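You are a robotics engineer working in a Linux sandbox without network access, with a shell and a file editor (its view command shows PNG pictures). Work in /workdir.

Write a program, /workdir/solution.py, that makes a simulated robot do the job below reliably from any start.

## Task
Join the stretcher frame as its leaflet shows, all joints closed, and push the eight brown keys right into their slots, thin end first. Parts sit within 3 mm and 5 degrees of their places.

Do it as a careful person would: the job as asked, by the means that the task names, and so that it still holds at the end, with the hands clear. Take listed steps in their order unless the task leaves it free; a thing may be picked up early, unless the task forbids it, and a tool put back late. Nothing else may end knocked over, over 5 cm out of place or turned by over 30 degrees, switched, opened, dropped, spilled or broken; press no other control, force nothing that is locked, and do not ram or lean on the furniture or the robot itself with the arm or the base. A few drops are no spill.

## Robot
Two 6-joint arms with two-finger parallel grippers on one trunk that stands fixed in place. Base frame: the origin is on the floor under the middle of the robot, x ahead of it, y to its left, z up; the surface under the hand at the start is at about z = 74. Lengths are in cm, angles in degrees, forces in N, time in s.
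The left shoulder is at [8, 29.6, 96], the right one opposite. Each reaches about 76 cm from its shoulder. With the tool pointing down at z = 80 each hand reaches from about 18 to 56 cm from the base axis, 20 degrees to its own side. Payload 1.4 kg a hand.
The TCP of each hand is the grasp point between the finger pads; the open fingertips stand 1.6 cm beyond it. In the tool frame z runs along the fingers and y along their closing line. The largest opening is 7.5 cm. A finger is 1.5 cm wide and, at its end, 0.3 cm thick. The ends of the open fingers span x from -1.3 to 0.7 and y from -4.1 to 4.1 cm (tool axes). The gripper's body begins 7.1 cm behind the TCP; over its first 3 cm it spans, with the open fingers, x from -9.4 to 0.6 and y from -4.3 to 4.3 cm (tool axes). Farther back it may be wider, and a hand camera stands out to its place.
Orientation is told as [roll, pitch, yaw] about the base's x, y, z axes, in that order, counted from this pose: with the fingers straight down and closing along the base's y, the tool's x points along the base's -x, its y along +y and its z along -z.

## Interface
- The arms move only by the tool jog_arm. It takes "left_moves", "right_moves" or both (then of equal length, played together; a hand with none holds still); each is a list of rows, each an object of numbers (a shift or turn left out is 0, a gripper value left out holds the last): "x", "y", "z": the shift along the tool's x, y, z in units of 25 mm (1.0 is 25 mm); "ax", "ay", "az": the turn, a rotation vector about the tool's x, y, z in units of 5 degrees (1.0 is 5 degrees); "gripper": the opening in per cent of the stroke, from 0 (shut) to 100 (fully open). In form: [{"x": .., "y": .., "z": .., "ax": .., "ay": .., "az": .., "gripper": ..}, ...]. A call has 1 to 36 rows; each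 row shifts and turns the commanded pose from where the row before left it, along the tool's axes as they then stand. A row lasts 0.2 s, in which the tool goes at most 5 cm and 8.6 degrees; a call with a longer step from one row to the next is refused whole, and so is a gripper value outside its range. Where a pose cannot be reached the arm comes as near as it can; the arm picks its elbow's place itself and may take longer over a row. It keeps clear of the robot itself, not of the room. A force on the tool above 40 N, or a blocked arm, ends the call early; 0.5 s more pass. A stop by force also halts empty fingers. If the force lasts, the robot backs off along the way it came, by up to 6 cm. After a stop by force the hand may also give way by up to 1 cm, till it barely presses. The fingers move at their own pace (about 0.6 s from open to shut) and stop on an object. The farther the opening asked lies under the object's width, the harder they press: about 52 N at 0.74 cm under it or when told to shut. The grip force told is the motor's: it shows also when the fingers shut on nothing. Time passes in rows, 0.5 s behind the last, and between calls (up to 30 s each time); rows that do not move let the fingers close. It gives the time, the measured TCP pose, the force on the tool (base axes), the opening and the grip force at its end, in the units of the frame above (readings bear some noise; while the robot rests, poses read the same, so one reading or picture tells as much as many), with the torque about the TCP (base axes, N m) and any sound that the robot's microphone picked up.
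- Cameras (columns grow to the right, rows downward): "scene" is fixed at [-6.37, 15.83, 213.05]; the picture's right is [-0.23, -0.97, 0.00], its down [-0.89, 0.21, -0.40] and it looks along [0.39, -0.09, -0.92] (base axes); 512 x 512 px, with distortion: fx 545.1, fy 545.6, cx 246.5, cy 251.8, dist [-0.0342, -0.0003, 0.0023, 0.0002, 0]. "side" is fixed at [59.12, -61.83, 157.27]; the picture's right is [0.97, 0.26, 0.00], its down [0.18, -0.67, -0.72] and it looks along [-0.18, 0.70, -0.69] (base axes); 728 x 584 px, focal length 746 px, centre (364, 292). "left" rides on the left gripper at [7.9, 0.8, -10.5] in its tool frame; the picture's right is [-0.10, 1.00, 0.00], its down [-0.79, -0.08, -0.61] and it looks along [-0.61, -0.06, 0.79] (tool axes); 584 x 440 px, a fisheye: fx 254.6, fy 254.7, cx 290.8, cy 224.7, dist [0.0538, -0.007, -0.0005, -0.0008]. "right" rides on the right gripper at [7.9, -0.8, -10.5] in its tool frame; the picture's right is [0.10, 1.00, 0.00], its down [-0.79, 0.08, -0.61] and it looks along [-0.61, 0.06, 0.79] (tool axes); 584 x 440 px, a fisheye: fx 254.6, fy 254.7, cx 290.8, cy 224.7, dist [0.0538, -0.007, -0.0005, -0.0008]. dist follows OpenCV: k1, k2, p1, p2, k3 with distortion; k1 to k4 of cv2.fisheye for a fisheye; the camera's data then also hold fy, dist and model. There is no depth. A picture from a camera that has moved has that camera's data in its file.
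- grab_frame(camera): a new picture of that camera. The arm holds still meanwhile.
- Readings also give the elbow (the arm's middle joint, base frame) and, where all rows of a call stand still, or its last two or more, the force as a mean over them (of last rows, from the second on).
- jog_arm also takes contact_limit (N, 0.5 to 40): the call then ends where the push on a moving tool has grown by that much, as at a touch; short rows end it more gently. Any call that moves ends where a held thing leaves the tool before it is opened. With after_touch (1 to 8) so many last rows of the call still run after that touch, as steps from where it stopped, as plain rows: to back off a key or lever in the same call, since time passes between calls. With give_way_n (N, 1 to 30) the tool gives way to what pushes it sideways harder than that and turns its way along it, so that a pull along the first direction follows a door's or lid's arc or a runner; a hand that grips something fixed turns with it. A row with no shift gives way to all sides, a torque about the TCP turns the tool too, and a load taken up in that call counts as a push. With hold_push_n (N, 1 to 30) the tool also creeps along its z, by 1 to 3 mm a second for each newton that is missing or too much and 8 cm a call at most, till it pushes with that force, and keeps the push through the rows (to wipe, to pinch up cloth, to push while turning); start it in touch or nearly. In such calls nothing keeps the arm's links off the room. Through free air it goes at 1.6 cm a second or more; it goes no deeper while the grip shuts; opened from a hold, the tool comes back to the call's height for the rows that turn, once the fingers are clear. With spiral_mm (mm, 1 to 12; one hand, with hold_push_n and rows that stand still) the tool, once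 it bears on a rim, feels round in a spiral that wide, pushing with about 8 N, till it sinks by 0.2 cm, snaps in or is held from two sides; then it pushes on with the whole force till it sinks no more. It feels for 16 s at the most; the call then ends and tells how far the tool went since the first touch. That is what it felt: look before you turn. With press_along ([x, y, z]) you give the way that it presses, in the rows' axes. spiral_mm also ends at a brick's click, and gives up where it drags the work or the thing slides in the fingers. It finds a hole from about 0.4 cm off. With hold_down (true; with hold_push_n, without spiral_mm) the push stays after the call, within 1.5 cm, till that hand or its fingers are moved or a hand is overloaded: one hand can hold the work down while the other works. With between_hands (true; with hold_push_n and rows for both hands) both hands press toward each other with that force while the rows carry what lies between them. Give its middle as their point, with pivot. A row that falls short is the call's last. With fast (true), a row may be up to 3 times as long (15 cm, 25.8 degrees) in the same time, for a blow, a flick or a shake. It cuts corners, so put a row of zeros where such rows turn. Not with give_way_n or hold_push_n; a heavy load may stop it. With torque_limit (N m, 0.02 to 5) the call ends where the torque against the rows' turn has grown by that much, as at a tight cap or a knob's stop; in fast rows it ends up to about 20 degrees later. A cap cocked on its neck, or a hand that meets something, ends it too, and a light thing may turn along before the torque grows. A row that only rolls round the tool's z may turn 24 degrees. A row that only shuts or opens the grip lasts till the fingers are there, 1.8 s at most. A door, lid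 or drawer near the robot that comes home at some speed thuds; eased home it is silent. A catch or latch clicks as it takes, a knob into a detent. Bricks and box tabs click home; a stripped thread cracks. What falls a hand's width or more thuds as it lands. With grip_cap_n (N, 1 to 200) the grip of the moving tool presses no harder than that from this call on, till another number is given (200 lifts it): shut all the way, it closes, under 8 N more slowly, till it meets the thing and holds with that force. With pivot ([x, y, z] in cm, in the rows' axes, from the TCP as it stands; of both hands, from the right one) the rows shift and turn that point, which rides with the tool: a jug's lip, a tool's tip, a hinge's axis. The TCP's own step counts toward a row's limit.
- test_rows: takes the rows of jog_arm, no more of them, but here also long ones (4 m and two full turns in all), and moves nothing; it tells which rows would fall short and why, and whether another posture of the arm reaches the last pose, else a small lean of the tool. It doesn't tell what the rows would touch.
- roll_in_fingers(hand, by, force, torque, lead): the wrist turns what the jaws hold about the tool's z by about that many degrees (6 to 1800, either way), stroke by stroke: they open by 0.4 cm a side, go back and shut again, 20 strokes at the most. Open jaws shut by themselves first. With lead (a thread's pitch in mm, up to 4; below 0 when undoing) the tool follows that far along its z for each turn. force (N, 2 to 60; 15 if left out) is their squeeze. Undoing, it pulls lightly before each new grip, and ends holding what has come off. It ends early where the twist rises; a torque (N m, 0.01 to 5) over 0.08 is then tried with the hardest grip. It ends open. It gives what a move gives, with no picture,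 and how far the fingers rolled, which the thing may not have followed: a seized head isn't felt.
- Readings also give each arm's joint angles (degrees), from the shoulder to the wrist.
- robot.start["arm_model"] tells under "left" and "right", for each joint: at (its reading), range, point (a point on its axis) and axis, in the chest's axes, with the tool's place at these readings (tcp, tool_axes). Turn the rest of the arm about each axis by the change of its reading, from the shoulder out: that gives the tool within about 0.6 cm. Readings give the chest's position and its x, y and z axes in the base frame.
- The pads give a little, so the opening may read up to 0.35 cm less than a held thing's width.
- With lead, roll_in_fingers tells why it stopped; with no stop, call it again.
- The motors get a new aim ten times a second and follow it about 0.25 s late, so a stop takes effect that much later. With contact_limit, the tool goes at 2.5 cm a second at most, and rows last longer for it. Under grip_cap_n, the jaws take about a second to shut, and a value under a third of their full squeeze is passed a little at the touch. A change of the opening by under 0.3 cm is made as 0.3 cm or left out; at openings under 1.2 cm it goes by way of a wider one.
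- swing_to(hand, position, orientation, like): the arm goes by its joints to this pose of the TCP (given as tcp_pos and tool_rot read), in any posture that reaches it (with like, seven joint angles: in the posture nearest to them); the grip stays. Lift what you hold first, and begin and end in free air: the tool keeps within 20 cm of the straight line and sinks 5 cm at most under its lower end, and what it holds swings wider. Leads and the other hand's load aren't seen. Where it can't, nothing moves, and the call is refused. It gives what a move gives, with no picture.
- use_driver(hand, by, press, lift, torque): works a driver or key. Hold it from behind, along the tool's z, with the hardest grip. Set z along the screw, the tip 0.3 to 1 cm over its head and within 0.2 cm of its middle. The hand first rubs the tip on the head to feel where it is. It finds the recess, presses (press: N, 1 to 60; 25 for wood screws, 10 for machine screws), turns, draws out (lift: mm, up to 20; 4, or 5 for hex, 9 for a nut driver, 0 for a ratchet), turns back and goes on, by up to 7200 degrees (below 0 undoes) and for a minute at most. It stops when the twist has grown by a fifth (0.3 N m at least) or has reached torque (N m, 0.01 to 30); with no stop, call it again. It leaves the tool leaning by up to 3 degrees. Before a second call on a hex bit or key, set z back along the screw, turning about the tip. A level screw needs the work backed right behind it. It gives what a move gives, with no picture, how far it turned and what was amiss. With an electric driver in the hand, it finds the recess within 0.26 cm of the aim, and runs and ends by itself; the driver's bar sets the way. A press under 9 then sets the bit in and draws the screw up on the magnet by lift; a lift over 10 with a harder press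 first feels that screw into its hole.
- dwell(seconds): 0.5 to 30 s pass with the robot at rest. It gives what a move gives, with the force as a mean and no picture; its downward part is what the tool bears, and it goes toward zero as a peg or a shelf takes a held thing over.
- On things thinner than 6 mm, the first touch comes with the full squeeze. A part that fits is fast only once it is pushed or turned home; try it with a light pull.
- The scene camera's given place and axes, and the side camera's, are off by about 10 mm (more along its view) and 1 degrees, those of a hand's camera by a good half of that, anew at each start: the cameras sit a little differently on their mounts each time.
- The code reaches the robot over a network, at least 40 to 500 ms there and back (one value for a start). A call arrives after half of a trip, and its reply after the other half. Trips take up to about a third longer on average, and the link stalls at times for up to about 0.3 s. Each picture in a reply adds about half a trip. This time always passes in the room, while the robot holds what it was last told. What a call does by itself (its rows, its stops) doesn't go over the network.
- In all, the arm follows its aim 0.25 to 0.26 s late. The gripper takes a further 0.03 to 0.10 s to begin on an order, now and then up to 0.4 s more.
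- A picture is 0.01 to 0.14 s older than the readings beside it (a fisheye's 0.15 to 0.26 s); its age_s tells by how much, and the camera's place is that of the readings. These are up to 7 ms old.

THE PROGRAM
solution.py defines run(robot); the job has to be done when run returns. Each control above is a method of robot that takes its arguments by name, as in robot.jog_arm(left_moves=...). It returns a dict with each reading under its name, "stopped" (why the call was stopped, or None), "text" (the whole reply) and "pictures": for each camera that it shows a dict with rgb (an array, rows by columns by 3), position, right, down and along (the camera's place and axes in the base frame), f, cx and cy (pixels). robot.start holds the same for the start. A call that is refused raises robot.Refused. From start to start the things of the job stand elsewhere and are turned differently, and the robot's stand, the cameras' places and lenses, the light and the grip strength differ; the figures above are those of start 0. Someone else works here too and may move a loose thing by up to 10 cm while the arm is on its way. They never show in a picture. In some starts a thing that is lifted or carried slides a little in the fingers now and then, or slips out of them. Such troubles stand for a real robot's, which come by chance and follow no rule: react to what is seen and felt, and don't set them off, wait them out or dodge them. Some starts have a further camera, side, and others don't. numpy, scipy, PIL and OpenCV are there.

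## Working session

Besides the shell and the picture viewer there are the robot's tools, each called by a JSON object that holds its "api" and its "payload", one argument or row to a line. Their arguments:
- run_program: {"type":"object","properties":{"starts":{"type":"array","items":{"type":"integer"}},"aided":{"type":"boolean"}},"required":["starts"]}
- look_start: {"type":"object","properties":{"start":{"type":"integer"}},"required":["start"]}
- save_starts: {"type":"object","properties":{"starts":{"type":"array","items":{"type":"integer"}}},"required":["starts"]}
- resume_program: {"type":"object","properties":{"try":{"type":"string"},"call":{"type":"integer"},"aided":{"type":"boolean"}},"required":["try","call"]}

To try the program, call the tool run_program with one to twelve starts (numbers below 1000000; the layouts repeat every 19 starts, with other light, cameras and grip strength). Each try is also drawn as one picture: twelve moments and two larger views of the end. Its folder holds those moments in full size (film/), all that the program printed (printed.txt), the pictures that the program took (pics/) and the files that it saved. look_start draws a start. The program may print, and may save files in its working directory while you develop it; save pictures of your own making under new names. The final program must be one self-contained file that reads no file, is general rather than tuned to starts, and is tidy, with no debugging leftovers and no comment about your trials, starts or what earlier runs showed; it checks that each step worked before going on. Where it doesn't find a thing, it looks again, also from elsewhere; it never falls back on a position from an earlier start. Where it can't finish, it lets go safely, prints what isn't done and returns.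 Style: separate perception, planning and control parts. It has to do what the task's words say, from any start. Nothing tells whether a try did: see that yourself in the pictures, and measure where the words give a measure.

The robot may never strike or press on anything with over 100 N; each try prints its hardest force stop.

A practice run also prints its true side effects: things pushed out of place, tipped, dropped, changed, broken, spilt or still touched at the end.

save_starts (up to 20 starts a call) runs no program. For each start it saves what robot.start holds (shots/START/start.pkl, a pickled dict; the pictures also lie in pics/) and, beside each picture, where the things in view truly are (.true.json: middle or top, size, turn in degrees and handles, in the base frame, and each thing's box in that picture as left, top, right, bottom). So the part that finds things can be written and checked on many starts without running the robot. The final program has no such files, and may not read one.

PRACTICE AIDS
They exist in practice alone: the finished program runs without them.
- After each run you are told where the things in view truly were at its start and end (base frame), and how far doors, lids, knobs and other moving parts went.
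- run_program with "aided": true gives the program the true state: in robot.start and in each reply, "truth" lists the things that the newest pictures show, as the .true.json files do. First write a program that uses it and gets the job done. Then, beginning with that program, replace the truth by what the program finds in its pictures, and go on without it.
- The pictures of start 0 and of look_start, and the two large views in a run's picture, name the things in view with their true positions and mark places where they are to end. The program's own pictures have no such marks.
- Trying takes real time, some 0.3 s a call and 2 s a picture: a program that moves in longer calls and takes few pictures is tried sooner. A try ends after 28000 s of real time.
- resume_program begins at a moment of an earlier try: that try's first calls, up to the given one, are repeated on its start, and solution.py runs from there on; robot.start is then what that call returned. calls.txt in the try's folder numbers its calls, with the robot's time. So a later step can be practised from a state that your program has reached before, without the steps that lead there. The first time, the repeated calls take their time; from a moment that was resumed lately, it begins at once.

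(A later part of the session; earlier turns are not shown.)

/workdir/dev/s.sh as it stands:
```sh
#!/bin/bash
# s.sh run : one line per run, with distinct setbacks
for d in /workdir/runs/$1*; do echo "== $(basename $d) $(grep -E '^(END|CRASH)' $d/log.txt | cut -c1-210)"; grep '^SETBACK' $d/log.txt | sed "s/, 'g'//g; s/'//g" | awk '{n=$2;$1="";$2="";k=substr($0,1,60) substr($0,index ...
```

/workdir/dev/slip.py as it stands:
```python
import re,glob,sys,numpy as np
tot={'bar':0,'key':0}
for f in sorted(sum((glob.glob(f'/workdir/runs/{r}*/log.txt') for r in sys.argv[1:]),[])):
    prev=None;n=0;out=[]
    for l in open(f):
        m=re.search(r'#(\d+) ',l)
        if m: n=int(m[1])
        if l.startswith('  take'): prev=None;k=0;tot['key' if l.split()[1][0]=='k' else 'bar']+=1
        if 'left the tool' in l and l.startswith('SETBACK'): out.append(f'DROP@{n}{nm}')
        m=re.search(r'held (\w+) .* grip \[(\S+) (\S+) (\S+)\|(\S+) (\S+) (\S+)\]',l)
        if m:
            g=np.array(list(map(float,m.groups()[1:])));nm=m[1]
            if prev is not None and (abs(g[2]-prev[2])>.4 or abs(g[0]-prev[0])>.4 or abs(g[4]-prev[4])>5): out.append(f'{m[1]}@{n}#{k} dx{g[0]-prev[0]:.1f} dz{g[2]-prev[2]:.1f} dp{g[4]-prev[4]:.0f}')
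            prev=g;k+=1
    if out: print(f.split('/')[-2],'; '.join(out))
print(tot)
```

{"api": "run_program", "payload": {
  "starts": [85,5026,5088,5074,5016,5040,5011,5071,5086,5053,5061,5028]
}}

```text
start 85: the program ran to its end; ended at 432 s after 261 calls; force stops 0; side effects: none; picture: runs/054_start85/film.png
truly, at the start (base frame, cm): stamped stretcher bar middle [64.3, 7.3, 75.7], turned 91.0 degrees; long stretcher bar middle [31.5, 17.7, 75.7], turned 93.0 degrees; short stretcher bar middle [47.3, 15.2, 75.7], turned 73.0 degrees; short stretcher bar middle [43.2, 47.9, 75.7], turned 102.0 degrees; cross brace middle [57.3, 39.2, 75.7], turned 76.0 degrees; canvas key middle [33.5, -15.3, 75.9], turned -174.0 degrees; canvas key middle [34.4, -23.3, 75.9], turned -174.0 degrees; canvas key middle [38.7, -14.8, 75.9], turned -174.0 degrees; canvas key middle [39.5, -22.8, 75.9], turned -174.0 degrees; canvas key middle [43.9, -14.3, 75.9], turned -174.0 degrees; canvas key middle [44.7, -22.2, 75.9], turned -174.0 degrees; canvas key middle [49.1, -13.7, 75.9], turned -174.0 degrees; canvas key middle [49.9, -21.7, 75.9], turned -174.0 degrees; key rest middle [41.7, -19.0, 74.8], turned -84.0 degrees; green small tube middle [49.4, -40.4, 75.4], turned -90.0 degrees; black small tube middle [54.6, -40.4, 75.4], turned -90.0 degrees
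truly, at the end (base frame, cm): stamped stretcher bar middle [51.7, 23.1, 75.7], turned -92.0 degrees; long stretcher bar middle [28.5, 23.4, 75.7], turned 89.0 degrees; short stretcher bar middle [42.6, 5.1, 75.7], turned 88.0 degrees; short stretcher bar middle [43.7, 41.8, 75.7], turned -92.0 degrees; cross brace middle [56.4, 29.2, 75.7], turned 0.0 degrees; canvas key middle [33.5, -15.3, 75.9], turned -174.0 degrees; canvas key middle [34.4, -23.3, 75.9], turned -174.0 degrees; canvas key middle [38.7, -14.8, 75.9], turned -174.0 degrees; canvas key middle [39.5, -22.8, 75.9], turned -174.0 degrees; canvas key middle [43.9, -14.3, 75.9], turned -174.0 degrees; canvas key middle [44.7, -22.2, 75.9], turned -174.0 degrees; canvas key middle [49.1, -13.7, 75.9], turned -174.0 degrees; canvas key middle [49.9, -21.7, 75.9], turned -174.0 degrees; dipper cup middle [34.0, 56.5, 75.7], turned 90.0 degrees; dipper cup middle [42.0, 56.5, 75.7], turned 90.0 degrees; head rail middle [34.0, 68.5, 74.6], turned -90.0 degrees
Stopped: a part lies out of reach
Not done: the frame is not joined, and the keys are not in.

start 5026: the program ran to its end; ended at 1725 s after 1021 calls; force stops 0; side effects: none; picture: runs/054_start5026/film.png
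truly, at the start (base frame, cm): stamped stretcher bar middle [65.2, -2.2, 75.7], turned -80.0 degrees; long stretcher bar middle [42.9, 13.4, 75.7], turned 79.0 degrees; short stretcher bar middle [43.2, 38.5, 75.7], turned -89.0 degrees; short stretcher bar middle [40.1, 45.8, 75.7], turned 94.0 degrees; cross brace middle [72.9, 43.8, 75.7], turned 77.0 degrees; canvas key middle [34.8, -12.1, 75.9], turned 179.0 degrees; canvas key middle [34.7, -20.1, 75.9], turned 179.0 degrees; canvas key middle [40.0, -12.2, 75.9], turned 179.0 degrees; canvas key middle [39.9, -20.2, 75.9], turned 179.0 degrees; canvas key middle [45.2, -12.2, 75.9], turned 179.0 degrees; canvas key middle [45.1, -20.2, 75.9], turned 179.0 degrees; canvas key middle [50.4, -12.3, 75.9], turned 179.0 degrees; canvas key middle [50.3, -20.3, 75.9], turned 179.0 degrees; key rest middle [42.6, -16.6, 74.8], turned -91.0 degrees; green small tube middle [49.4, -40.4, 75.4], turned -90.0 degrees; black small tube middle [54.6, -40.4, 75.4], turned -90.0 degrees
truly, at the end (base frame, cm): stamped stretcher bar middle [51.8, 24.7, 75.7], turned -89.0 degrees; long stretcher bar middle [34.9, 24.6, 75.7], turned 90.0 degrees; short stretcher bar middle [43.2, 43.0, 75.7], turned -89.0 degrees; short stretcher bar middle [43.6, 6.3, 75.7], turned 90.0 degrees; cross brace middle [43.4, 24.7, 75.7], turned 91.0 degrees; canvas key middle [36.5, 37.8, 75.7], turned 91.0 degrees; canvas key middle [40.1, 41.3, 75.7], turned 3.0 degrees; canvas key middle [36.7, 11.4, 75.7], turned 90.0 degrees; canvas key middle [40.3, 7.9, 75.7], turned 180.0 degrees; canvas key middle [50.0, 37.9, 75.7], turned -90.0 degrees; canvas key middle [46.7, 8.0, 75.7], turned -179.0 degrees; canvas key middle [50.2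, 11.5, 75.7], turned -90.0 degrees; canvas key middle [46.5, 41.4, 75.7], turned 1.0 degrees; dipper cup middle [34.0, 56.5, 75.7], turned 90.0 degrees; head rail middle [34.0, 68.5, 74.6], turned -90.0 degrees; dipper cup middle [42.0, 56.5, 75.7], turned 90.0 degrees

start 5088: the program ran to its end; ended at 1616 s after 1021 calls; force stops 0; side effects: none; picture: runs/054_start5088/film.png
truly, at the start (base frame, cm): stamped stretcher bar middle [64.7, 14.9, 75.7], turned -91.0 degrees; long stretcher bar middle [59.1, 28.1, 75.7], turned 92.0 degrees; short stretcher bar middle [38.5, 28.9, 75.7], turned -16.0 degrees; short stretcher bar middle [48.5, 27.8, 75.7], turned 166.0 degrees; cross brace middle [72.9, 24.7, 75.7], turned -177.0 degrees; canvas key middle [38.5, -9.6, 75.9], turned -177.0 degrees; canvas key middle [38.9, -17.6, 75.9], turned -177.0 degrees; canvas key middle [43.7, -9.3, 75.9], turned -177.0 degrees; canvas key middle [44.1, -17.3, 75.9], turned -177.0 degrees; canvas key middle [48.9, -9.0, 75.9], turned -177.0 degrees; canvas key middle [49.3, -17.0, 75.9], turned -177.0 degrees; canvas key middle [54.1, -8.8, 75.9], turned -177.0 degrees; canvas key middle [54.5, -16.8, 75.9], turned -177.0 degrees; paint box middle [53.8, -42.0, 75.3], turned -90.0 degrees; yellow small tube middle [54.4, -48.6, 75.4], turned 90.0 degrees; green small tube middle [54.4, -35.4, 75.4], turned -90.0 degrees
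truly, at the end (base frame, cm): stamped stretcher bar middle [56.5, 28.2, 75.7], turned -91.0 degrees; long stretcher bar middle [39.6, 28.5, 75.7], turned 89.0 degrees; short stretcher bar middle [47.7, 10.0, 75.7], turned 89.0 degrees; short stretcher bar middle [48.3, 46.8, 75.7], turned -91.0 degrees; cross brace middle [48.0, 28.4, 75.7], turned -91.0 degrees; canvas key middle [41.5, 41.7, 75.7], turned 89.0 degrees; canvas key middle [51.4, 45.0, 75.7], turned -1.0 degrees; canvas key middle [41.1, 15.3, 75.7], turned 89.0 degrees; canvas key middle [44.6, 11.7, 75.7], turned 176.0 degrees; canvas key middle [54.6, 15.1, 75.7], turned -91.0 degrees; canvas key middle [51.0, 11.6, 75.7], turned 179.0 degrees; canvas key middle [55.0, 41.4, 75.7], turned -90.0 degrees; canvas key middle [45.1, 45.1, 75.7], turned 0.0 degrees; dipper cup middle [39.0, 61.5, 75.7], turned 90.0 degrees; dipper cup middle [47.0, 61.5, 75.7], turned 90.0 degrees; head rail middle [39.0, 73.5, 74.6], turned -90.0 degrees

start 5074: the program ran to its end; ended at 1700 s after 1069 calls; force stops 0; side effects: none; picture: runs/054_start5074/film.png
truly, at the start (base frame, cm): stamped stretcher bar middle [67.3, 9.3, 75.7], turned 89.0 degrees; long stretcher bar middle [45.0, 16.0, 75.7], turned 68.0 degrees; short stretcher bar middle [73.8, 50.9, 75.7], turned -7.0 degrees; short stretcher bar middle [49.1, 55.6, 75.7], turned 87.0 degrees; cross brace middle [50.2, 43.2, 75.7], turned 89.0 degrees; canvas key middle [39.6, -10.9, 75.9], turned 180.0 degrees; canvas key middle [39.6, -18.9, 75.9], turned 180.0 degrees; canvas key middle [44.8, -10.9, 75.9], turned 180.0 degrees; canvas key middle [44.8, -18.9, 75.9], turned 180.0 degrees; canvas key middle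 [50.0, -10.9, 75.9], turned 180.0 degrees; canvas key middle [50.0, -18.9, 75.9], turned 180.0 degrees; canvas key middle [55.2, -11.0, 75.9], turned 180.0 degrees; canvas key middle [55.2, -19.0, 75.9], turned 180.0 degrees; paint box middle [53.8, -42.0, 75.3], turned -90.0 degrees; yellow small tube middle [54.4, -48.6, 75.4], turned 90.0 degrees; green small tube middle [54.4, -35.4, 75.4], turned -90.0 degrees
truly, at the end (base frame, cm): stamped stretcher bar middle [56.0, 26.0, 75.7], turned -89.0 degrees; long stretcher bar middle [39.1, 25.8, 75.7], turned 91.0 degrees; short stretcher bar middle [47.3, 44.3, 75.7], turned -89.0 degrees; short stretcher bar middle [47.9, 7.5, 75.7], turned 91.0 degrees; cross brace middle [47.6, 25.9, 75.7], turned 91.0 degrees; canvas key middle [40.7, 39.0, 75.7], turned 91.0 degrees; canvas key middle [44.1, 42.5, 75.7], turned 3.0 degrees; canvas key middle [41.1, 12.6, 75.7], turned 91.0 degrees; canvas key middle [44.6, 9.1, 75.7], turned -179.0 degrees; canvas key middle [54.5, 12.8, 75.7], turned -90.0 degrees; canvas key middle [51.0, 9.3, 75.7], turned -179.0 degrees; canvas key middle [54.0, 39.2, 75.7], turned -88.0 degrees; canvas key middle [50.5, 42.6, 75.7], turned 0.0 degrees; dipper cup middle [39.0, 61.5, 75.7], turned 90.0 degrees; dipper cup middle [47.0, 61.5, 75.7], turned 90.0 degrees; head rail middle [39.0, 73.5, 74.6], turned -90.0 degrees

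start 5016: the program ran to its end; ended at 1696 s after 1030 calls; force stops 0; side effects: none; picture: runs/054_start5016/film.png
truly, at the start (base frame, cm): stamped stretcher bar middle [63.6, 36.6, 75.7], turned -105.0 degrees; long stretcher bar middle [31.4, 15.6, 75.7], turned 93.0 degrees; short stretcher bar middle [50.4, 9.7, 75.7], turned 176.0 degrees; short stretcher bar middle [48.7, 46.9, 75.7], turned -33.0 degrees; cross brace middle [45.0, 23.0, 75.7], turned 84.0 degrees; canvas key middle [39.1, -7.5, 75.9], turned -177.0 degrees; canvas key middle [39.5, -15.5, 75.9], turned -177.0 degrees; canvas key middle [44.3, -7.2, 75.9], turned -177.0 degrees; canvas key middle [44.7, -15.2, 75.9], turned -177.0 degrees; canvas key middle [49.5, -7.0, 75.9], turned -177.0 degrees; canvas key middle [49.9, -14.9, 75.9], turned -177.0 degrees; canvas key middle [54.6, -6.7, 75.9], turned -177.0 degrees; canvas key middle [55.0, -14.7, 75.9], turned -177.0 degrees; paint box middle [48.8, -42.0, 75.3], turned -90.0 degrees; green small tube middle [49.4, -35.4, 75.4], turned -90.0 degrees; yellow small tube middle [49.4, -48.6, 75.4], turned 90.0 degrees
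truly, at the end (base frame, cm): stamped stretcher bar middle [51.0, 27.9, 75.7], turned -91.0 degrees; long stretcher bar middle [34.2, 28.0, 75.7], turned 89.0 degrees; short stretcher bar middle [42.4, 9.6, 75.7], turned 89.0 degrees; short stretcher bar middle [42.7, 46.4, 75.7], turned -91.0 degrees; cross brace middle [42.6, 27.9, 75.7], turned 89.0 degrees; canvas key middle [35.7, 14.9, 75.7], turned 89.0 degrees; canvas key middle [39.2, 11.3, 75.7], turned 179.0 degrees; canvas key middle [49.1, 14.7, 75.7], turned -91.0 degrees; canvas key middle [39.5, 44.6, 75.7], turned -1.0 degrees; canvas key middle [49.4, 41.0, 75.7], turned -91.0 degrees; canvas key middle [45.6, 11.3, 75.7], turned 180.0 degrees; canvas key middle [36.0, 41.2, 75.7], turned 90.0 degrees; canvas key middle [45.9, 44.6, 75.7], turned -1.0 degrees; dipper cup middle [34.0, 61.5, 75.7], turned 90.0 degrees; dipper cup middle [42.0, 61.5, 75.7], turned 90.0 degrees; head rail middle [34.0, 73.5, 74.6], turned -90.0 degrees

start 5040: the program ran to its end; ended at 1804 s after 1094 calls; force stops 0; side effects: none; picture: runs/054_start5040/film.png
truly, at the start (base frame, cm): stamped stretcher bar middle [69.1, -4.3, 75.7], turned 99.0 degrees; long stretcher bar middle [30.4, -2.4, 75.7], turned 88.0 degrees; short stretcher bar middle [54.7, 20.3, 75.7], turned 92.0 degrees; short stretcher bar middle [44.7, 30.9, 75.7], turned 92.0 degrees; cross brace middle [52.6, 3.3, 75.7], turned 142.0 degrees; canvas key middle [40.7, -23.6, 75.9], turned -156.0 degrees; canvas key middle [44.0, -30.9, 75.9], turned -156.0 degrees; canvas key middle [45.5, -21.5, 75.9], turned -156.0 degrees; canvas key middle [48.7, -28.8, 75.9], turned -156.0 degrees; canvas key middle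 [50.2, -19.4, 75.9], turned -156.0 degrees; canvas key middle [53.5, -26.7, 75.9], turned -156.0 degrees; canvas key middle [55.0, -17.3, 75.9], turned -156.0 degrees; canvas key middle [58.2, -24.6, 75.9], turned -156.0 degrees; green small tube middle [49.4, -55.4, 75.4], turned -90.0 degrees; paint box middle [48.8, -62.0, 75.3], turned -90.0 degrees; dipper cup middle [34.0, 41.5, 75.7], turned 90.0 degrees
truly, at the end (base frame, cm): stamped stretcher bar middle [51.6, 8.9, 75.7], turned -90.0 degrees; long stretcher bar middle [34.7, 8.7, 75.7], turned 90.0 degrees; short stretcher bar middle [43.0, 27.2, 75.7], turned -89.0 degrees; short stretcher bar middle [43.3, -9.7, 75.7], turned 91.0 degrees; cross brace middle [43.2, 8.8, 75.7], turned -89.0 degrees; canvas key middle [36.4, 21.9, 75.7], turned 93.0 degrees; canvas key middle [46.2, 25.5, 75.7], turned 1.0 degrees; canvas key middle [36.6, -4.5, 75.7], turned 90.0 degrees; canvas key middle [40.0, -8.0, 75.7], turned 180.0 degrees; canvas key middle [50.0, -4.3, 75.7], turned -89.0 degrees; canvas key middle [46.4, -7.9, 75.7], turned -176.0 degrees; canvas key middle [49.7, 22.0, 75.7], turned -90.0 degrees; canvas key middle [39.8, 25.4, 75.7], turned 1.0 degrees; head rail middle [34.0, 53.5, 74.6], turned -90.0 degrees; dipper cup middle [34.0, 41.5, 75.7], turned 90.0 degrees; star knob middle [41.5, 50.0, 74.7], turned 90.0 degrees

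start 5011: the program ran to its end; ended at 1796 s after 961 calls; force stops 0; side effects: none; picture: runs/054_start5011/film.png
truly, at the start (base frame, cm): stamped stretcher bar middle [62.6, 10.1, 75.7], turned -92.0 degrees; long stretcher bar middle [31.0, 10.0, 75.7], turned 92.0 degrees; short stretcher bar middle [47.4, -0.1, 75.7], turned 63.0 degrees; short stretcher bar middle [45.4, 30.0, 75.7], turned 121.0 degrees; cross brace middle [48.3, 19.2, 75.7], turned -100.0 degrees; canvas key middle [39.8, -18.7, 75.9], turned -173.0 degrees; canvas key middle [40.7, -26.7, 75.9], turned -173.0 degrees; canvas key middle [45.0, -18.1, 75.9], turned -173.0 degrees; canvas key middle [45.9, -26.1, 75.9], turned -173.0 degrees; canvas key middle [50.2, -17.5, 75.9], turned -173.0 degrees; canvas key middle [51.1, -25.5, 75.9], turned -173.0 degrees; canvas key middle [55.3, -17.0, 75.9], turned -173.0 degrees; canvas key middle [56.2, -24.9, 75.9], turned -173.0 degrees; green small tube middle [49.4, -45.4, 75.4], turned -90.0 degrees; paint box middle [48.8, -52.0, 75.3], turned -90.0 degrees; yellow small tube middle [49.4, -58.6, 75.4], turned 90.0 degrees
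truly, at the end (base frame, cm): stamped stretcher bar middle [51.3, 24.4, 75.7], turned -89.0 degrees; long stretcher bar middle [34.4, 24.1, 75.7], turned 91.0 degrees; short stretcher bar middle [43.2, 5.8, 75.7], turned 91.0 degrees; short stretcher bar middle [42.5, 42.6, 75.7], turned -89.0 degrees; cross brace middle [42.9, 24.2, 75.7], turned 91.0 degrees; canvas key middle [36.4, 10.9, 75.7], turned 91.0 degrees; canvas key middle [39.4, 40.8, 75.7], turned 3.0 degrees; canvas key middle [35.9, 37.3, 75.7], turned 91.0 degrees; canvas key middle [40.0, 7.5, 75.7], turned 180.0 degrees; canvas key middle [49.8, 11.2, 75.7], turned -89.0 degrees; canvas key middle [46.4, 7.6, 75.7], turned -179.0 degrees; canvas key middle [49.3, 37.5, 75.7], turned -89.0 degrees; canvas key middle [45.7, 41.0, 75.7], turned 1.0 degrees; dipper cup middle [34.0, 51.5, 75.7], turned 90.0 degrees; head rail middle [34.0, 63.5, 74.6], turned -90.0 degrees; dipper cup middle [42.0, 51.5, 75.7], turned 90.0 degrees

start 5071: the program ran to its end; ended at 1722 s after 1033 calls; force stops 0; side effects: none; picture: runs/054_start5071/film.png
truly, at the start (base frame, cm): stamped stretcher bar middle [62.4, 5.4, 75.7], turned -87.0 degrees; long stretcher bar middle [35.7, 7.6, 75.7], turned 83.0 degrees; short stretcher bar middle [40.5, 31.5, 75.7], turned -90.0 degrees; short stretcher bar middle [43.4, 41.1, 75.7], turned 92.0 degrees; cross brace middle [50.8, 18.9, 75.7], turned -159.0 degrees; canvas key middle [38.0, -20.4, 75.9], turned -173.0 degrees; canvas key middle [39.0, -28.3, 75.9], turned -173.0 degrees; canvas key middle [43.2, -19.7, 75.9], turned -173.0 degrees; canvas key middle [44.1, -27.7, 75.9], turned -173.0 degrees; canvas key middle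 [48.3, -19.1, 75.9], turned -173.0 degrees; canvas key middle [49.3, -27.0, 75.9], turned -173.0 degrees; canvas key middle [53.5, -18.5, 75.9], turned -173.0 degrees; canvas key middle [54.5, -26.4, 75.9], turned -173.0 degrees; green small tube middle [49.4, -45.4, 75.4], turned -90.0 degrees; paint box middle [48.8, -52.0, 75.3], turned -90.0 degrees; yellow small tube middle [49.4, -58.6, 75.4], turned 90.0 degrees
truly, at the end (base frame, cm): stamped stretcher bar middle [50.9, 11.2, 75.7], turned -89.0 degrees; long stretcher bar middle [34.1, 10.9, 75.7], turned 91.0 degrees; short stretcher bar middle [42.2, 29.4, 75.7], turned -89.0 degrees; short stretcher bar middle [42.9, -7.4, 75.7], turned 91.0 degrees; cross brace middle [42.5, 11.0, 75.7], turned -89.0 degrees; canvas key middle [35.6, 24.2, 75.7], turned 92.0 degrees; canvas key middle [39.1, 27.6, 75.7], turned 3.0 degrees; canvas key middle [36.0, -2.3, 75.7], turned 89.0 degrees; canvas key middle [39.6, -5.7, 75.7], turned -179.0 degrees; canvas key middle [49.4, -2.1, 75.7], turned -89.0 degrees; canvas key middle [46.0, -5.6, 75.7], turned -179.0 degrees; canvas key middle [49.0, 24.3, 75.7], turned -89.0 degrees; canvas key middle [45.5, 27.8, 75.7], turned 1.0 degrees; dipper cup middle [34.0, 51.5, 75.7], turned 90.0 degrees; head rail middle [34.0, 63.5, 74.6], turned -90.0 degrees; dipper cup middle [42.0, 51.5, 75.7], turned 90.0 degrees

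start 5086: the program ran to its end; ended at 2255 s after 1809 calls; force stops 0; side effects: none; picture: runs/054_start5086/film.png
truly, at the start (base frame, cm): stamped stretcher bar middle [67.3, -15.2, 75.7], turned 90.0 degrees; long stretcher bar middle [35.2, -0.3, 75.7], turned 90.0 degrees; short stretcher bar middle [50.1, 33.5, 75.7], turned -10.0 degrees; short stretcher bar middle [45.3, -0.6, 75.7], turned 30.0 degrees; cross brace middle [63.2, 32.3, 75.7], turned 8.0 degrees; canvas key middle [44.4, -23.0, 75.9], turned 176.0 degrees; canvas key middle [43.9, -31.0, 75.9], turned 176.0 degrees; canvas key middle [49.6, -23.4, 75.9], turned 176.0 degrees; canvas key middle [49.1, -31.4, 75.9], turned 176.0 degrees; canvas key middle [54.8, -23.8, 75.9], turned 176.0 degrees; canvas key middle [54.2, -31.8, 75.9], turned 176.0 degrees; canvas key middle [60.0, -24.1, 75.9], turned 176.0 degrees; canvas key middle [59.4, -32.1, 75.9], turned 176.0 degrees; dipper cup middle [39.0, 46.5, 75.7], turned 90.0 degrees; dipper cup middle [47.0, 46.5, 75.7], turned 90.0 degrees; head rail middle [39.0, 58.5, 74.6], turned -90.0 degrees
truly, at the end (base frame, cm): stamped stretcher bar middle [42.0, 21.3, 75.7], turned 90.0 degrees; long stretcher bar middle [33.5, 6.5, 75.7], turned 90.0 degrees; short stretcher bar middle [50.1, 33.5, 75.7], turned -10.0 degrees; short stretcher bar middle [46.5, -8.3, 75.7], turned 32.0 degrees; cross brace middle [63.2, 32.3, 75.7], turned 8.0 degrees; canvas key middle [44.4, -23.0, 75.9], turned 176.0 degrees; canvas key middle [43.9, -31.0, 75.9], turned 176.0 degrees; canvas key middle [49.6, -23.4, 75.9], turned 176.0 degrees; canvas key middle [49.1, -31.4, 75.9], turned 176.0 degrees; canvas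 key middle [54.8, -23.8, 75.9], turned 176.0 degrees; canvas key middle [54.2, -31.8, 75.9], turned 176.0 degrees; canvas key middle [60.0, -24.1, 75.9], turned 176.0 degrees; canvas key middle [59.4, -32.1, 75.9], turned 176.0 degrees; dipper cup middle [39.0, 46.5, 75.7], turned 90.0 degrees; head rail middle [39.0, 58.5, 74.6], turned -90.0 degrees; star knob middle [46.5, 55.0, 74.7], turned 90.0 degrees
Stopped: dev stop
Not done: the frame is not joined, and the keys are not in.

start 5053: the program ran to its end; ended at 123 s after 46 calls; force stops 0; side effects: none; picture: runs/054_start5053/film.png
truly, at the start (base frame, cm): stamped stretcher bar middle [63.5, -4.3, 75.7], turned -92.0 degrees; long stretcher bar middle [35.0, -2.9, 75.7], turned 90.0 degrees; short stretcher bar middle [49.5, 15.1, 75.7], turned -83.0 degrees; short stretcher bar middle [56.2, 28.8, 75.7], turned 161.0 degrees; cross brace middle [52.3, -0.8, 75.7], turned -39.0 degrees; canvas key middle [41.3, -29.8, 75.9], turned 178.0 degrees; canvas key middle [41.0, -37.8, 75.9], turned 178.0 degrees; canvas key middle [46.5, -30.0, 75.9], turned 178.0 degrees; canvas key middle [46.2, -38.0, 75.9], turned 178.0 degrees; canvas key middle [51.7, -30.1, 75.9], turned 178.0 degrees; canvas key middle [51.4, -38.1, 75.9], turned 178.0 degrees; canvas key middle [56.9, -30.3, 75.9], turned 178.0 degrees; canvas key middle [56.6, -38.3, 75.9], turned 178.0 degrees; key rest middle [48.9, -34.5, 74.8], turned -92.0 degrees; green small tube middle [54.4, -55.4, 75.4], turned -90.0 degrees; paint box middle [53.8, -62.0, 75.3], turned -90.0 degrees
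truly, at the end (base frame, cm): stamped stretcher bar middle [63.5, -4.3, 75.7], turned -92.0 degrees; long stretcher bar middle [35.0, -2.9, 75.7], turned 90.0 degrees; short stretcher bar middle [49.5, 15.1, 75.7], turned -83.0 degrees; short stretcher bar middle [50.1, 32.0, 75.7], turned -77.0 degrees; cross brace middle [44.5, 4.2, 75.7], turned -44.0 degrees; canvas key middle [41.3, -29.8, 75.9], turned 178.0 degrees; canvas key middle [41.0, -37.8, 75.9], turned 178.0 degrees; canvas key middle [46.5, -30.0, 75.9], turned 178.0 degrees; canvas key middle [46.2, -38.0, 75.9], turned 178.0 degrees; canvas key middle [51.7, -30.1, 75.9], turned 178.0 degrees; canvas key middle [51.4, -38.1, 75.9], turned 178.0 degrees; canvas key middle [56.9, -30.3, 75.9], turned 178.0 degrees; canvas key middle [56.6, -38.3, 75.9], turned 178.0 degrees; head rail middle [39.0, 53.5, 74.6], turned -90.0 degrees; dipper cup middle [39.0, 41.5, 75.7], turned 90.0 degrees; star knob middle [46.5, 50.0, 74.7], turned 90.0 degrees
Stopped: no hand reaches the place for a part
Not done: the frame is not joined, and the keys are not in.

start 5061: the program ran to its end; ended at 1866 s after 1194 calls; force stops 0; side effects: none; picture: runs/054_start5061/film.png
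truly, at the start (base frame, cm): stamped stretcher bar middle [64.6, -0.4, 75.7], turned 100.0 degrees; long stretcher bar middle [31.4, 14.6, 75.7], turned 93.0 degrees; short stretcher bar middle [39.6, 47.5, 75.7], turned 125.0 degrees; short stretcher bar middle [52.6, 12.4, 75.7], turned -25.0 degrees; cross brace middle [59.8, 40.8, 75.7], turned -109.0 degrees; canvas key middle [38.2, -10.6, 75.9], turned 180.0 degrees; canvas key middle [38.2, -18.6, 75.9], turned 180.0 degrees; canvas key middle [43.4, -10.6, 75.9], turned 180.0 degrees; canvas key middle [43.4, -18.6, 75.9], turned 180.0 degrees; canvas key middle [48.6, -10.7, 75.9], turned 180.0 degrees; canvas key middle [48.6, -18.7, 75.9], turned 180.0 degrees; canvas key middle [53.8, -10.7, 75.9], turned 180.0 degrees; canvas key middle [53.8, -18.7, 75.9], turned 180.0 degrees; key rest middle [46.0, -15.1, 74.8], turned -90.0 degrees; green small tube middle [49.4, -35.4, 75.4], turned -90.0 degrees; black small tube middle [54.6, -35.4, 75.4], turned -90.0 degrees
truly, at the end (base frame, cm): stamped stretcher bar middle [51.5, 30.8, 75.7], turned -89.0 degrees; long stretcher bar middle [34.7, 30.5, 75.7], turned 91.0 degrees; short stretcher bar middle [42.8, 49.0, 75.7], turned -89.0 degrees; short stretcher bar middle [43.4, 12.2, 75.7], turned 91.0 degrees; cross brace middle [43.1, 30.6, 75.7], turned -89.0 degrees; canvas key middle [36.7, 17.3, 75.7], turned 91.0 degrees; canvas key middle [40.2, 13.8, 75.7], turned 180.0 degrees; canvas key middle [50.1, 17.5, 75.7], turned -89.0 degrees; canvas key middle [39.6, 47.2, 75.7], turned 3.0 degrees; canvas key middle [49.5, 43.9, 75.7], turned -88.0 degrees; canvas key middle [46.6, 13.9, 75.7], turned -179.0 degrees; canvas key middle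 [36.2, 43.6, 75.7], turned 91.0 degrees; canvas key middle [46.0, 47.3, 75.7], turned 1.0 degrees; dipper cup middle [34.0, 61.5, 75.7], turned 90.0 degrees; dipper cup middle [42.0, 61.5, 75.7], turned 90.0 degrees; star knob middle [41.5, 70.0, 74.7], turned 90.0 degrees

start 5028: the program ran to its end; ended at 1690 s after 966 calls; force stops 0; side effects: none; picture: runs/054_start5028/film.png
truly, at the start (base frame, cm): stamped stretcher bar middle [55.9, 17.9, 75.7], turned -94.0 degrees; long stretcher bar middle [27.6, 24.7, 75.7], turned 90.0 degrees; short stretcher bar middle [40.8, 21.0, 75.7], turned -65.0 degrees; short stretcher bar middle [49.5, 51.7, 75.7], turned 121.0 degrees; cross brace middle [40.7, 37.6, 75.7], turned 101.0 degrees; canvas key middle [40.6, -10.8, 75.9], turned 180.0 degrees; canvas key middle [40.6, -18.8, 75.9], turned 180.0 degrees; canvas key middle [45.8, -10.9, 75.9], turned 180.0 degrees; canvas key middle [45.8, -18.9, 75.9], turned 180.0 degrees; canvas key middle [51.0, -10.9, 75.9], turned 180.0 degrees; canvas key middle [51.0, -18.9, 75.9], turned 180.0 degrees; canvas key middle [56.2, -10.9, 75.9], turned 180.0 degrees; canvas key middle [56.2, -18.9, 75.9], turned 180.0 degrees; paint box middle [43.8, -42.0, 75.3], turned -90.0 degrees; yellow small tube middle [44.4, -48.6, 75.4], turned 90.0 degrees; green small tube middle [44.4, -35.4, 75.4], turned -90.0 degrees
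truly, at the end (base frame, cm): stamped stretcher bar middle [46.2, 16.1, 75.7], turned -88.0 degrees; long stretcher bar middle [29.3, 15.7, 75.7], turned 92.0 degrees; short stretcher bar middle [37.1, 34.3, 75.7], turned -88.0 degrees; short stretcher bar middle [38.4, -2.5, 75.7], turned 92.0 degrees; cross brace middle [37.7, 15.9, 75.7], turned -88.0 degrees; canvas key middle [44.1, 29.2, 75.7], turned -88.0 degrees; canvas key middle [41.5, -0.7, 75.7], turned -178.0 degrees; canvas key middle [45.0, 2.8, 75.7], turned -87.0 degrees; canvas key middle [35.1, -0.9, 75.7], turned -179.0 degrees; canvas key middle [31.5, 2.5, 75.7], turned 92.0 degrees; canvas key middle [34.0, 32.5, 75.7], turned 3.0 degrees; canvas key middle [30.6, 28.9, 75.7], turned 91.0 degrees; canvas key middle [40.3, 32.7, 75.7], turned 2.0 degrees; dipper cup middle [29.0, 61.5, 75.7], turned 90.0 degrees; dipper cup middle [37.0, 61.5, 75.7], turned 90.0 degrees; star knob middle [36.5, 70.0, 74.7], turned 90.0 degrees
```

```bash
cd /workdir; dev/s.sh 054 2>&1 | cut -c1-220 | head -80; python3 dev/slip.py 054 | head -30
```

```text
== 054_start5011 END 960 s3[-0.02  0.    0.02] s5[-0.02  0.02  0.01] b4[-0.06  0.02  0.04] L1[0.01 0.09 0.03] keys 2.42 2.43 2.46 2.42 2.41 2.43 2.43 2.46 1974s cpu 104
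== 054_start5016 END 1029 s3[0.02 0.09 0.02] s4[-0.05  0.09 -0.06] b5[-0.04  0.07 -0.05] L1[-0.02  0.12  0.01] keys 2.51 2.39 2.44 2.40 2.35 2.41 2.31 2.40 1992s cpu 115
   1x @ 619:  the part has moved [<genexpr>, key_up, bring, take, hover][<genexpr>, key_up, bring, take, hover]
   1x @ 796:  the key has shifted in the fingers [<genexpr>, key_up, bri[<genexpr>, key_up, bring, <lambda>, enter, seek]
== 054_start5026 END 1020 s3[-0.02  0.01  0.07] s5[0.02 0.04 0.07] b4[0.01 0.   0.08] L1[ 0.01  0.13 -0.06] keys 2.49 2.52 2.43 2.41 2.42 2.43 2.41 2.44 2020s cpu 106
   1x @ 239:  left hand out of reach, approached as far as the arm can [[<genexpr>, join, bring, lay, set_down, withdraw, move, play, send]
   2x @ 241 243:  left hand out of reach, approached as far as the arm can [[recover, move, play, send]
== 054_start5028 END 965 s4[ 0.04  0.05 -0.15] s5[ 0.06  0.09 -0.18] b3[ 0.06  0.14 -0.11] L2[0.09 0.14 0.15] keys 2.48 2.45 2.41 2.35 2.44 2.42 2.40 2.43 1932s cpu 126
   1x @ 80:  the part has moved [<genexpr>, join, bring, take, hover][<genexpr>, join, bring, take, hover]
   1x @ 472:  the key has shifted in the fingers [<genexpr>, key_up, bri[<genexpr>, key_up, bring, <lambda>, enter, seek]
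== 054_start5040 END 1093 s3[-0.06  0.09  0.42] s5[-0.08  0.06  0.3 ] b4[-0.1   0.05  0.27] L2[-0.11  0.12  0.09] keys 2.41 2.45 2.40 2.40 2.37 2.42 2.38 2.40 2033s cpu 131
   1x @ 583:  the key has shifted in the fingers [<genexpr>, key_up, bri[<genexpr>, key_up, bring, <lambda>, enter, seek]
== 054_start5053 END 45 L1(34.5,-2.7,-90)f5.2 S2(63.1,-4.3,87)f8.0 s3(49.2,15.2,-173)f2.9 b4(46.2,6.4,45)f0.0 s5(49.9,32.1,-167)f3.2 142s cpu 26
   41x @ 44 44 44 44:  no hand reaches the place for a part [<genexpr>, join, bri[<genexpr>, join, bring]
== 054_start5061 END 1193 s4[-0.05  0.03  0.14] s5[-0.06  0.03  0.11] b3[-0.05  0.04 -0.01] L2[-0.03  0.07 -0.07] keys 2.46 2.46 2.43 2.35 2.42 2.39 2.33 2.41 2144s cpu 123
   1x @ 953:  the key has shifted in the fingers [<genexpr>, key_up, bri[<genexpr>, key_up, bring, <lambda>, enter, seek]
== 054_start5071 END 1032 s4[-0.03  0.04  0.11] s5[-0.04  0.02 -0.06] b3[-0.02  0.02 -0.06] L2[0.03 0.13 0.03] keys 2.49 2.38 2.39 2.39 2.41 2.41 2.39 2.43 2109s cpu 129
   1x @ 652:  the key has shifted in the fingers [<genexpr>, key_up, bri[<genexpr>, key_up, bring, <lambda>, enter, seek]
== 054_start5074 END 1068 s4[-0.03  0.05 -0.1 ] s5[-0.03  0.04 -0.01] b3[-0.06  0.09 -0.09] L2[-0.01  0.11 -0.07] keys 2.40 2.44 2.38 2.38 2.38 2.43 2.44 2.46 1942s cpu 114
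== 054_start5086 END 1808 L1(33.7,6.3,-90)f7.9 S2(42.3,21.4,-90)f3.2 s3(46.9,-8.6,-58)f1.1 b4(63.5,32.1,99)f0.0 s5(50.4,33.3,-100)f2.1 2729s cpu 170
== 054_start5088 END 1020 s4[-0.02  0.13 -0.02] s5[-0.01  0.14  0.17] b3[-0.01  0.11 -0.05] L1[0.02 0.14 0.02] keys 2.50 2.48 2.37 2.40 2.42 2.40 2.39 2.40 1948s cpu 112
== 054_start85 END 260 s3[0.02 0.42 0.09] s5[-0.02  0.06  0.05] L2[-0.63  6.51  1.72] keys  541s cpu 64
   41x @ 259 259 259 259:  a part lies out of reach [<genexpr>, join, bring, pull_for[<genexpr>, join, bring, pull_for]
054_start5011 s5@67#1 dx-0.4 dz1.7 dp1
054_start5026 L1@349#3 dx0.1 dz0.5 dp0
054_start5028 L2@284#3 dx0.1 dz0.4 dp1
054_start5071 L2@336#4 dx0.0 dz0.6 dp1
{'bar': 244, 'key': 141}
```

```bash
cd /workdir && grep -vE '^ +\[|^$|^      #' runs/054_start5053/log.txt | cut -c1-200 | head -90
```

```text
STEP 0 t=0.0 
  survey
    look 2 scene 1.9s r0:174/191 L1:160/160 S2:199/199 s3:68/71 b4:63/68 s5:68/85
STEP 2 t=4.5 L1(34.0,-2.6,90)f0.0 S2(62.6,-4.1,88)f0.0 s3(48.7,15.3,7)f0.0 b4(51.4,-0.6,51)f0.0 s5(55.5,29.1,71)f0.0
  view [ 47.91 -33.9   75.87]
    look 4 right 0.3s r0:226/238 L1:44/45 S2:174/178 s3:68/71! b4:59/61 s5:68/85!
STEP 4 t=11.2 L1(34.2,-2.8,90)f0.0 S2(62.7,-4.3,88)f2.7 s3(48.8,15.2,7)f0.0 b4(51.5,-0.8,51)f0.0 s5(55.5,28.9,71)f0.0
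  view [ 48.15 -34.01  75.87]
    look 6 right 0.3s r0:211/219 L1:45/60 S2:156/165 s3:68/71! b4:26/26 s5:68/85!
STEP 6 t=13.6 L1(34.2,-2.8,90)f0.0 S2(62.8,-4.3,88)f4.1 s3(48.9,15.2,7)f0.0 b4(51.5,-0.8,51)f0.0 s5(55.6,28.9,71)f0.0
  view [ 48.13 -33.99  75.87]
    look 8 right 0.3s r0:217/231 L1:31/37 S2:77/77 s3:68/71! b4:33/33 s5:68/85!
STEP 8 t=15.9 L1(34.2,-2.8,90)f0.0 S2(62.7,-4.3,88)f5.1 s3(48.8,15.2,7)f0.0 b4(51.5,-0.8,51)f0.0 s5(55.6,28.9,71)f0.0
  view [50.57  7.24 75.7 ]
    look 11 left 0.3s r0:44/44 L1:228/238 S2:246/249 s3:68/68 b4:143/144 s5:68/85!
STEP 11 t=26.2 L1(34.4,-2.8,-90)f0.8 S2(63.0,-4.3,88)f7.1 s3(49.0,15.1,7)f0.0 b4(51.8,-0.8,51)f0.0 s5(55.8,28.9,71)f0.0
  view [50.79  7.23 75.7 ]
    look 13 left 0.3s r0:184/185 L1:76/87 S2:197/201 s3:68/68! b4:136/137 s5:68/85!
STEP 13 t=29.4 L1(34.6,-2.7,-90)f1.8 S2(63.2,-4.3,87)f8.0 s3(49.3,15.2,6)f0.0 b4(52.0,-0.7,50)f0.0 s5(56.2,28.9,71)f0.0
  view [51.04  7.27 75.7 ]
    look 15 left 0.5s r0:154/160 L1:176/202 S2:238/238 s3:97/97 b4:160/160 s5:73/75 k6:7/14! k9:7/13!
STEP 15 t=34.3 L1(34.6,-2.7,-90)f2.2 S2(63.2,-4.3,87)f8.0 s3(49.4,15.2,6)f0.0 b4(52.0,-0.8,50)f0.0 s5(56.2,28.9,71)f0.0
  view [49.21 16.77 75.76] [-0.11  0.99  0.  ]
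    look 17 left 0.3s r0:16/17 L1:85/87 S2:131/131 s3:227/269 b4:33/34 s5:208/209 k6:7/14! k9:7/13!
STEP 17 t=37.5 L1(34.6,-2.7,-90)f4.2 S2(63.2,-4.3,87)f8.0 s3(49.3,15.2,-173)f0.2 b4(51.9,-0.8,50)f0.0 s5(56.1,28.9,70)f1.0
  view [49.48 13.6  75.76] [ 0.11 -0.99  0.  ]
    look 20 right 0.2s r0:16/17! L1:85/87! S2:378/380 s3:134/136 b4:81/82 s5:37/46 k6:7/14! k9:7/13!
STEP 20 t=50.3 L1(34.6,-2.7,-90)f4.2 S2(63.1,-4.3,87)f8.0 s3(49.3,15.2,-173)f1.2 b4(51.9,-0.8,50)f0.0 s5(56.1,28.9,70)f1.2
  view [49.46 13.6  75.76] [ 0.11 -0.99  0.  ]
    look 22 right 0.5s r0:16/17! L1:100/112 S2:170/171 s3:192/199 b4:138/191 s5:47/51 k6:7/14! k9:7/13!
STEP 22 t=53.6 L1(34.5,-2.7,-90)f5.2 S2(63.1,-4.3,87)f8.0 s3(49.3,15.2,-173)f2.2 b4(46.3,6.5,45)f0.0 s5(56.1,28.9,70)f1.2
  view [54.61 29.47 75.76] [-0.94  0.34 -0.  ]
    look 25 left 0.3s r0:16/17! L1:100/112! S2:192/194 s3:145/147 b4:24/46! s5:184/186 k6:7/14! k9:7/13!
STEP 25 t=67.0 L1(34.5,-2.7,-90)f5.2 S2(63.1,-4.3,87)f8.0 s3(49.3,15.2,-173)f2.4 b4(46.3,6.4,45)f0.0 s5(56.1,28.9,70)f3.2
  survey
    look 27 scene 0.2s r0:173/191 L1:187/199 S2:199/199 s3:69/84 b4:33/69 s5:67/85
STEP 27 t=72.6 L1(34.5,-2.7,-90)f5.2 S2(63.1,-4.3,87)f8.0 s3(49.3,15.2,-173)f2.4 b4(46.2,6.4,45)f0.0 s5(56.1,28.9,70)f3.2
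 bring S2[63.12 -4.32 75.70|-0.0 -0.0 87.4]
 bring s5[56.07 28.94 75.70|-0.0 -0.0 70.5]
  take s5[56.07 28.94 75.70|-0.0 -0.0 70.5] left hold(at-0.1 flip1 p0 sk0)
    look 29 left 0.2s r0:173/191! L1:187/199! S2:24/24 s3:56/56 b4:33/69! s5:171/172
    look 36 left 0.2s r0:173/191! L1:187/199! S2:16/16 s3:56/56! b4:33/69! s5:119/135
      held s5 [56.01 28.92 76.10|0.1 -0.4 70.3] grip [0.18 0.00 0.58|179.8 0.4 -0.1]
    look 38 left 0.2s r0:173/191! L1:187/199! S2:132/132 s3:146/150 b4:0/10! s5:125/135
      held s5 [49.57 32.35 76.83|0.2 -0.1 -168.4] grip [0.17 0.00 0.57|180.0 0.3 -0.1]
  lay left [49.68 32.25 75.70|0.0 0.0 -168.0]
    look 44 left 0.3s r0:173/191! L1:187/199! S2:142/143 s3:149/150 b4:1/31! s5:175/175
STEP 44 t=100.8 L1(34.5,-2.7,-90)f5.2 S2(63.1,-4.3,87)f8.0 s3(49.2,15.2,-173)f2.9 b4(46.2,6.4,45)f0.0 s5(49.9,32.1,-167)f3.2
 bring S2[63.11 -4.32 75.70|-0.0 -0.0 87.4]
SETBACK 44 no hand reaches the place for a part ['<genexpr>', 'join', 'g', 'bring']
STEP 44 t=100.8 L1(34.5,-2.7,-90)f5.2 S2(63.1,-4.3,87)f8.0 s3(49.2,15.2,-173)f2.9 b4(46.2,6.4,45)f0.0 s5(49.9,32.1,-167)f3.2
 bring S2[63.11 -4.32 75.70|-0.0 -0.0 87.4]
SETBACK 44 no hand reaches the place for a part ['<genexpr>', 'join', 'g', 'bring']
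STEP 44 t=100.8 L1(34.5,-2.7,-90)f5.2 S2(63.1,-4.3,87)f8.0 s3(49.2,15.2,-173)f2.9 b4(46.2,6.4,45)f0.0 s5(49.9,32.1,-167)f3.2
 bring S2[63.11 -4.32 75.70|-0.0 -0.0 87.4]
SETBACK 44 no hand reaches the place for a part ['<genexpr>', 'join', 'g', 'bring']
STEP 44 t=100.8 L1(34.5,-2.7,-90)f5.2 S2(63.1,-4.3,87)f8.0 s3(49.2,15.2,-173)f2.9 b4(46.2,6.4,45)f0.0 s5(49.9,32.1,-167)f3.2
 bring S2[63.11 -4.32 75.70|-0.0 -0.0 87.4]
SETBACK 44 no hand reaches the place for a part ['<genexpr>', 'join', 'g', 'bring']
STEP 44 t=100.8 L1(34.5,-2.7,-90)f5.2 S2(63.1,-4.3,87)f8.0 s3(49.2,15.2,-173)f2.9 b4(46.2,6.4,45)f0.0 s5(49.9,32.1,-167)f3.2
 bring S2[63.11 -4.32 75.70|-0.0 -0.0 87.4]
SETBACK 44 no hand reaches the place for a part ['<genexpr>', 'join', 'g', 'bring']
STEP 44 t=100.8 L1(34.5,-2.7,-90)f5.2 S2(63.1,-4.3,87)f8.0 s3(49.2,15.2,-173)f2.9 b4(46.2,6.4,45)f0.0 s5(49.9,32.1,-167)f3.2
 bring S2[63.11 -4.32 75.70|-0.0 -0.0 87.4]
SETBACK 44 no hand reaches the place for a part ['<genexpr>', 'join', 'g', 'bring']
STEP 44 t=100.8 L1(34.5,-2.7,-90)f5.2 S2(63.1,-4.3,87)f8.0 s3(49.2,15.2,-173)f2.9 b4(46.2,6.4,45)f0.0 s5(49.9,32.1,-167)f3.2
 bring S2[63.11 -4.32 75.70|-0.0 -0.0 87.4]
SETBACK 44 no hand reaches the place for a part ['<genexpr>', 'join', 'g', 'bring']
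STEP 44 t=100.8 L1(34.5,-2.7,-90)f5.2 S2(63.1,-4.3,87)f8.0 s3(49.2,15.2,-173)f2.9 b4(46.2,6.4,45)f0.0 s5(49.9,32.1,-167)f3.2
 bring S2[63.11 -4.32 75.70|-0.0 -0.0 87.4]
SETBACK 44 no hand reaches the place for a part ['<genexpr>', 'join', 'g', 'bring']
STEP 44 t=100.8 L1(34.5,-2.7,-90)f5.2 S2(63.1,-4.3,87)f8.0 s3(49.2,15.2,-173)f2.9 b4(46.2,6.4,45)f0.0 s5(49.9,32.1,-167)f3.2
 bring S2[63.11 -4.32 75.70|-0.0 -0.0 87.4]
SETBACK 44 no hand reaches the place for a part ['<genexpr>', 'join', 'g', 'bring']
STEP 44 t=100.8 L1(34.5,-2.7,-90)f5.2 S2(63.1,-4.3,87)f8.0 s3(49.2,15.2,-173)f2.9 b4(46.2,6.4,45)f0.0 s5(49.9,32.1,-167)f3.2
 bring S2[63.11 -4.32 75.70|-0.0 -0.0 87.4]
SETBACK 44 no hand reaches the place for a part ['<genexpr>', 'join', 'g', 'bring']
STEP 44 t=100.8 L1(34.5,-2.7,-90)f5.2 S2(63.1,-4.3,87)f8.0 s3(49.2,15.2,-173)f2.9 b4(46.2,6.4,45)f0.0 s5(49.9,32.1,-167)f3.2
 bring S2[63.11 -4.32 75.70|-0.0 -0.0 87.4]
SETBACK 44 no hand reaches the place for a part ['<genexpr>', 'join', 'g', 'bring']
STEP 44 t=100.8 L1(34.5,-2.7,-90)f5.2 S2(63.1,-4.3,87)f8.0 s3(49.2,15.2,-173)f2.9 b4(46.2,6.4,45)f0.0 s5(49.9,32.1,-167)f3.2
 bring S2[63.11 -4.32 75.70|-0.0 -0.0 87.4]
SETBACK 44 no hand reaches the place for a part ['<genexpr>', 'join', 'g', 'bring']
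STEP 44 t=100.8 L1(34.5,-2.7,-90)f5.2 S2(63.1,-4.3,87)f8.0 s3(49.2,15.2,-173)f2.9 b4(46.2,6.4,45)f0.0 s5(49.9,32.1,-167)f3.2
 bring S2[63.11 -4.32 75.70|-0.0 -0.0 87.4]
SETBACK 44 no hand reaches the place for a part ['<genexpr>', 'join', 'g', 'bring']
STEP 44 t=100.8 L1(34.5,-2.7,-90)f5.2 S2(63.1,-4.3,87)f8.0 s3(49.2,15.2,-173)f2.9 b4(46.2,6.4,45)f0.0 s5(49.9,32.1,-167)f3.2
 bring S2[63.11 -4.32 75.70|-0.0 -0.0 87.4]
SETBACK 44 no hand reaches the place for a part ['<genexpr>', 'join', 'g', 'bring']
STEP 44 t=100.8 L1(34.5,-2.7,-90)f5.2 S2(63.1,-4.3,87)f8.0 s3(49.2,15.2,-173)f2.9 b4(46.2,6.4,45)f0.0 s5(49.9,32.1,-167)f3.2
```

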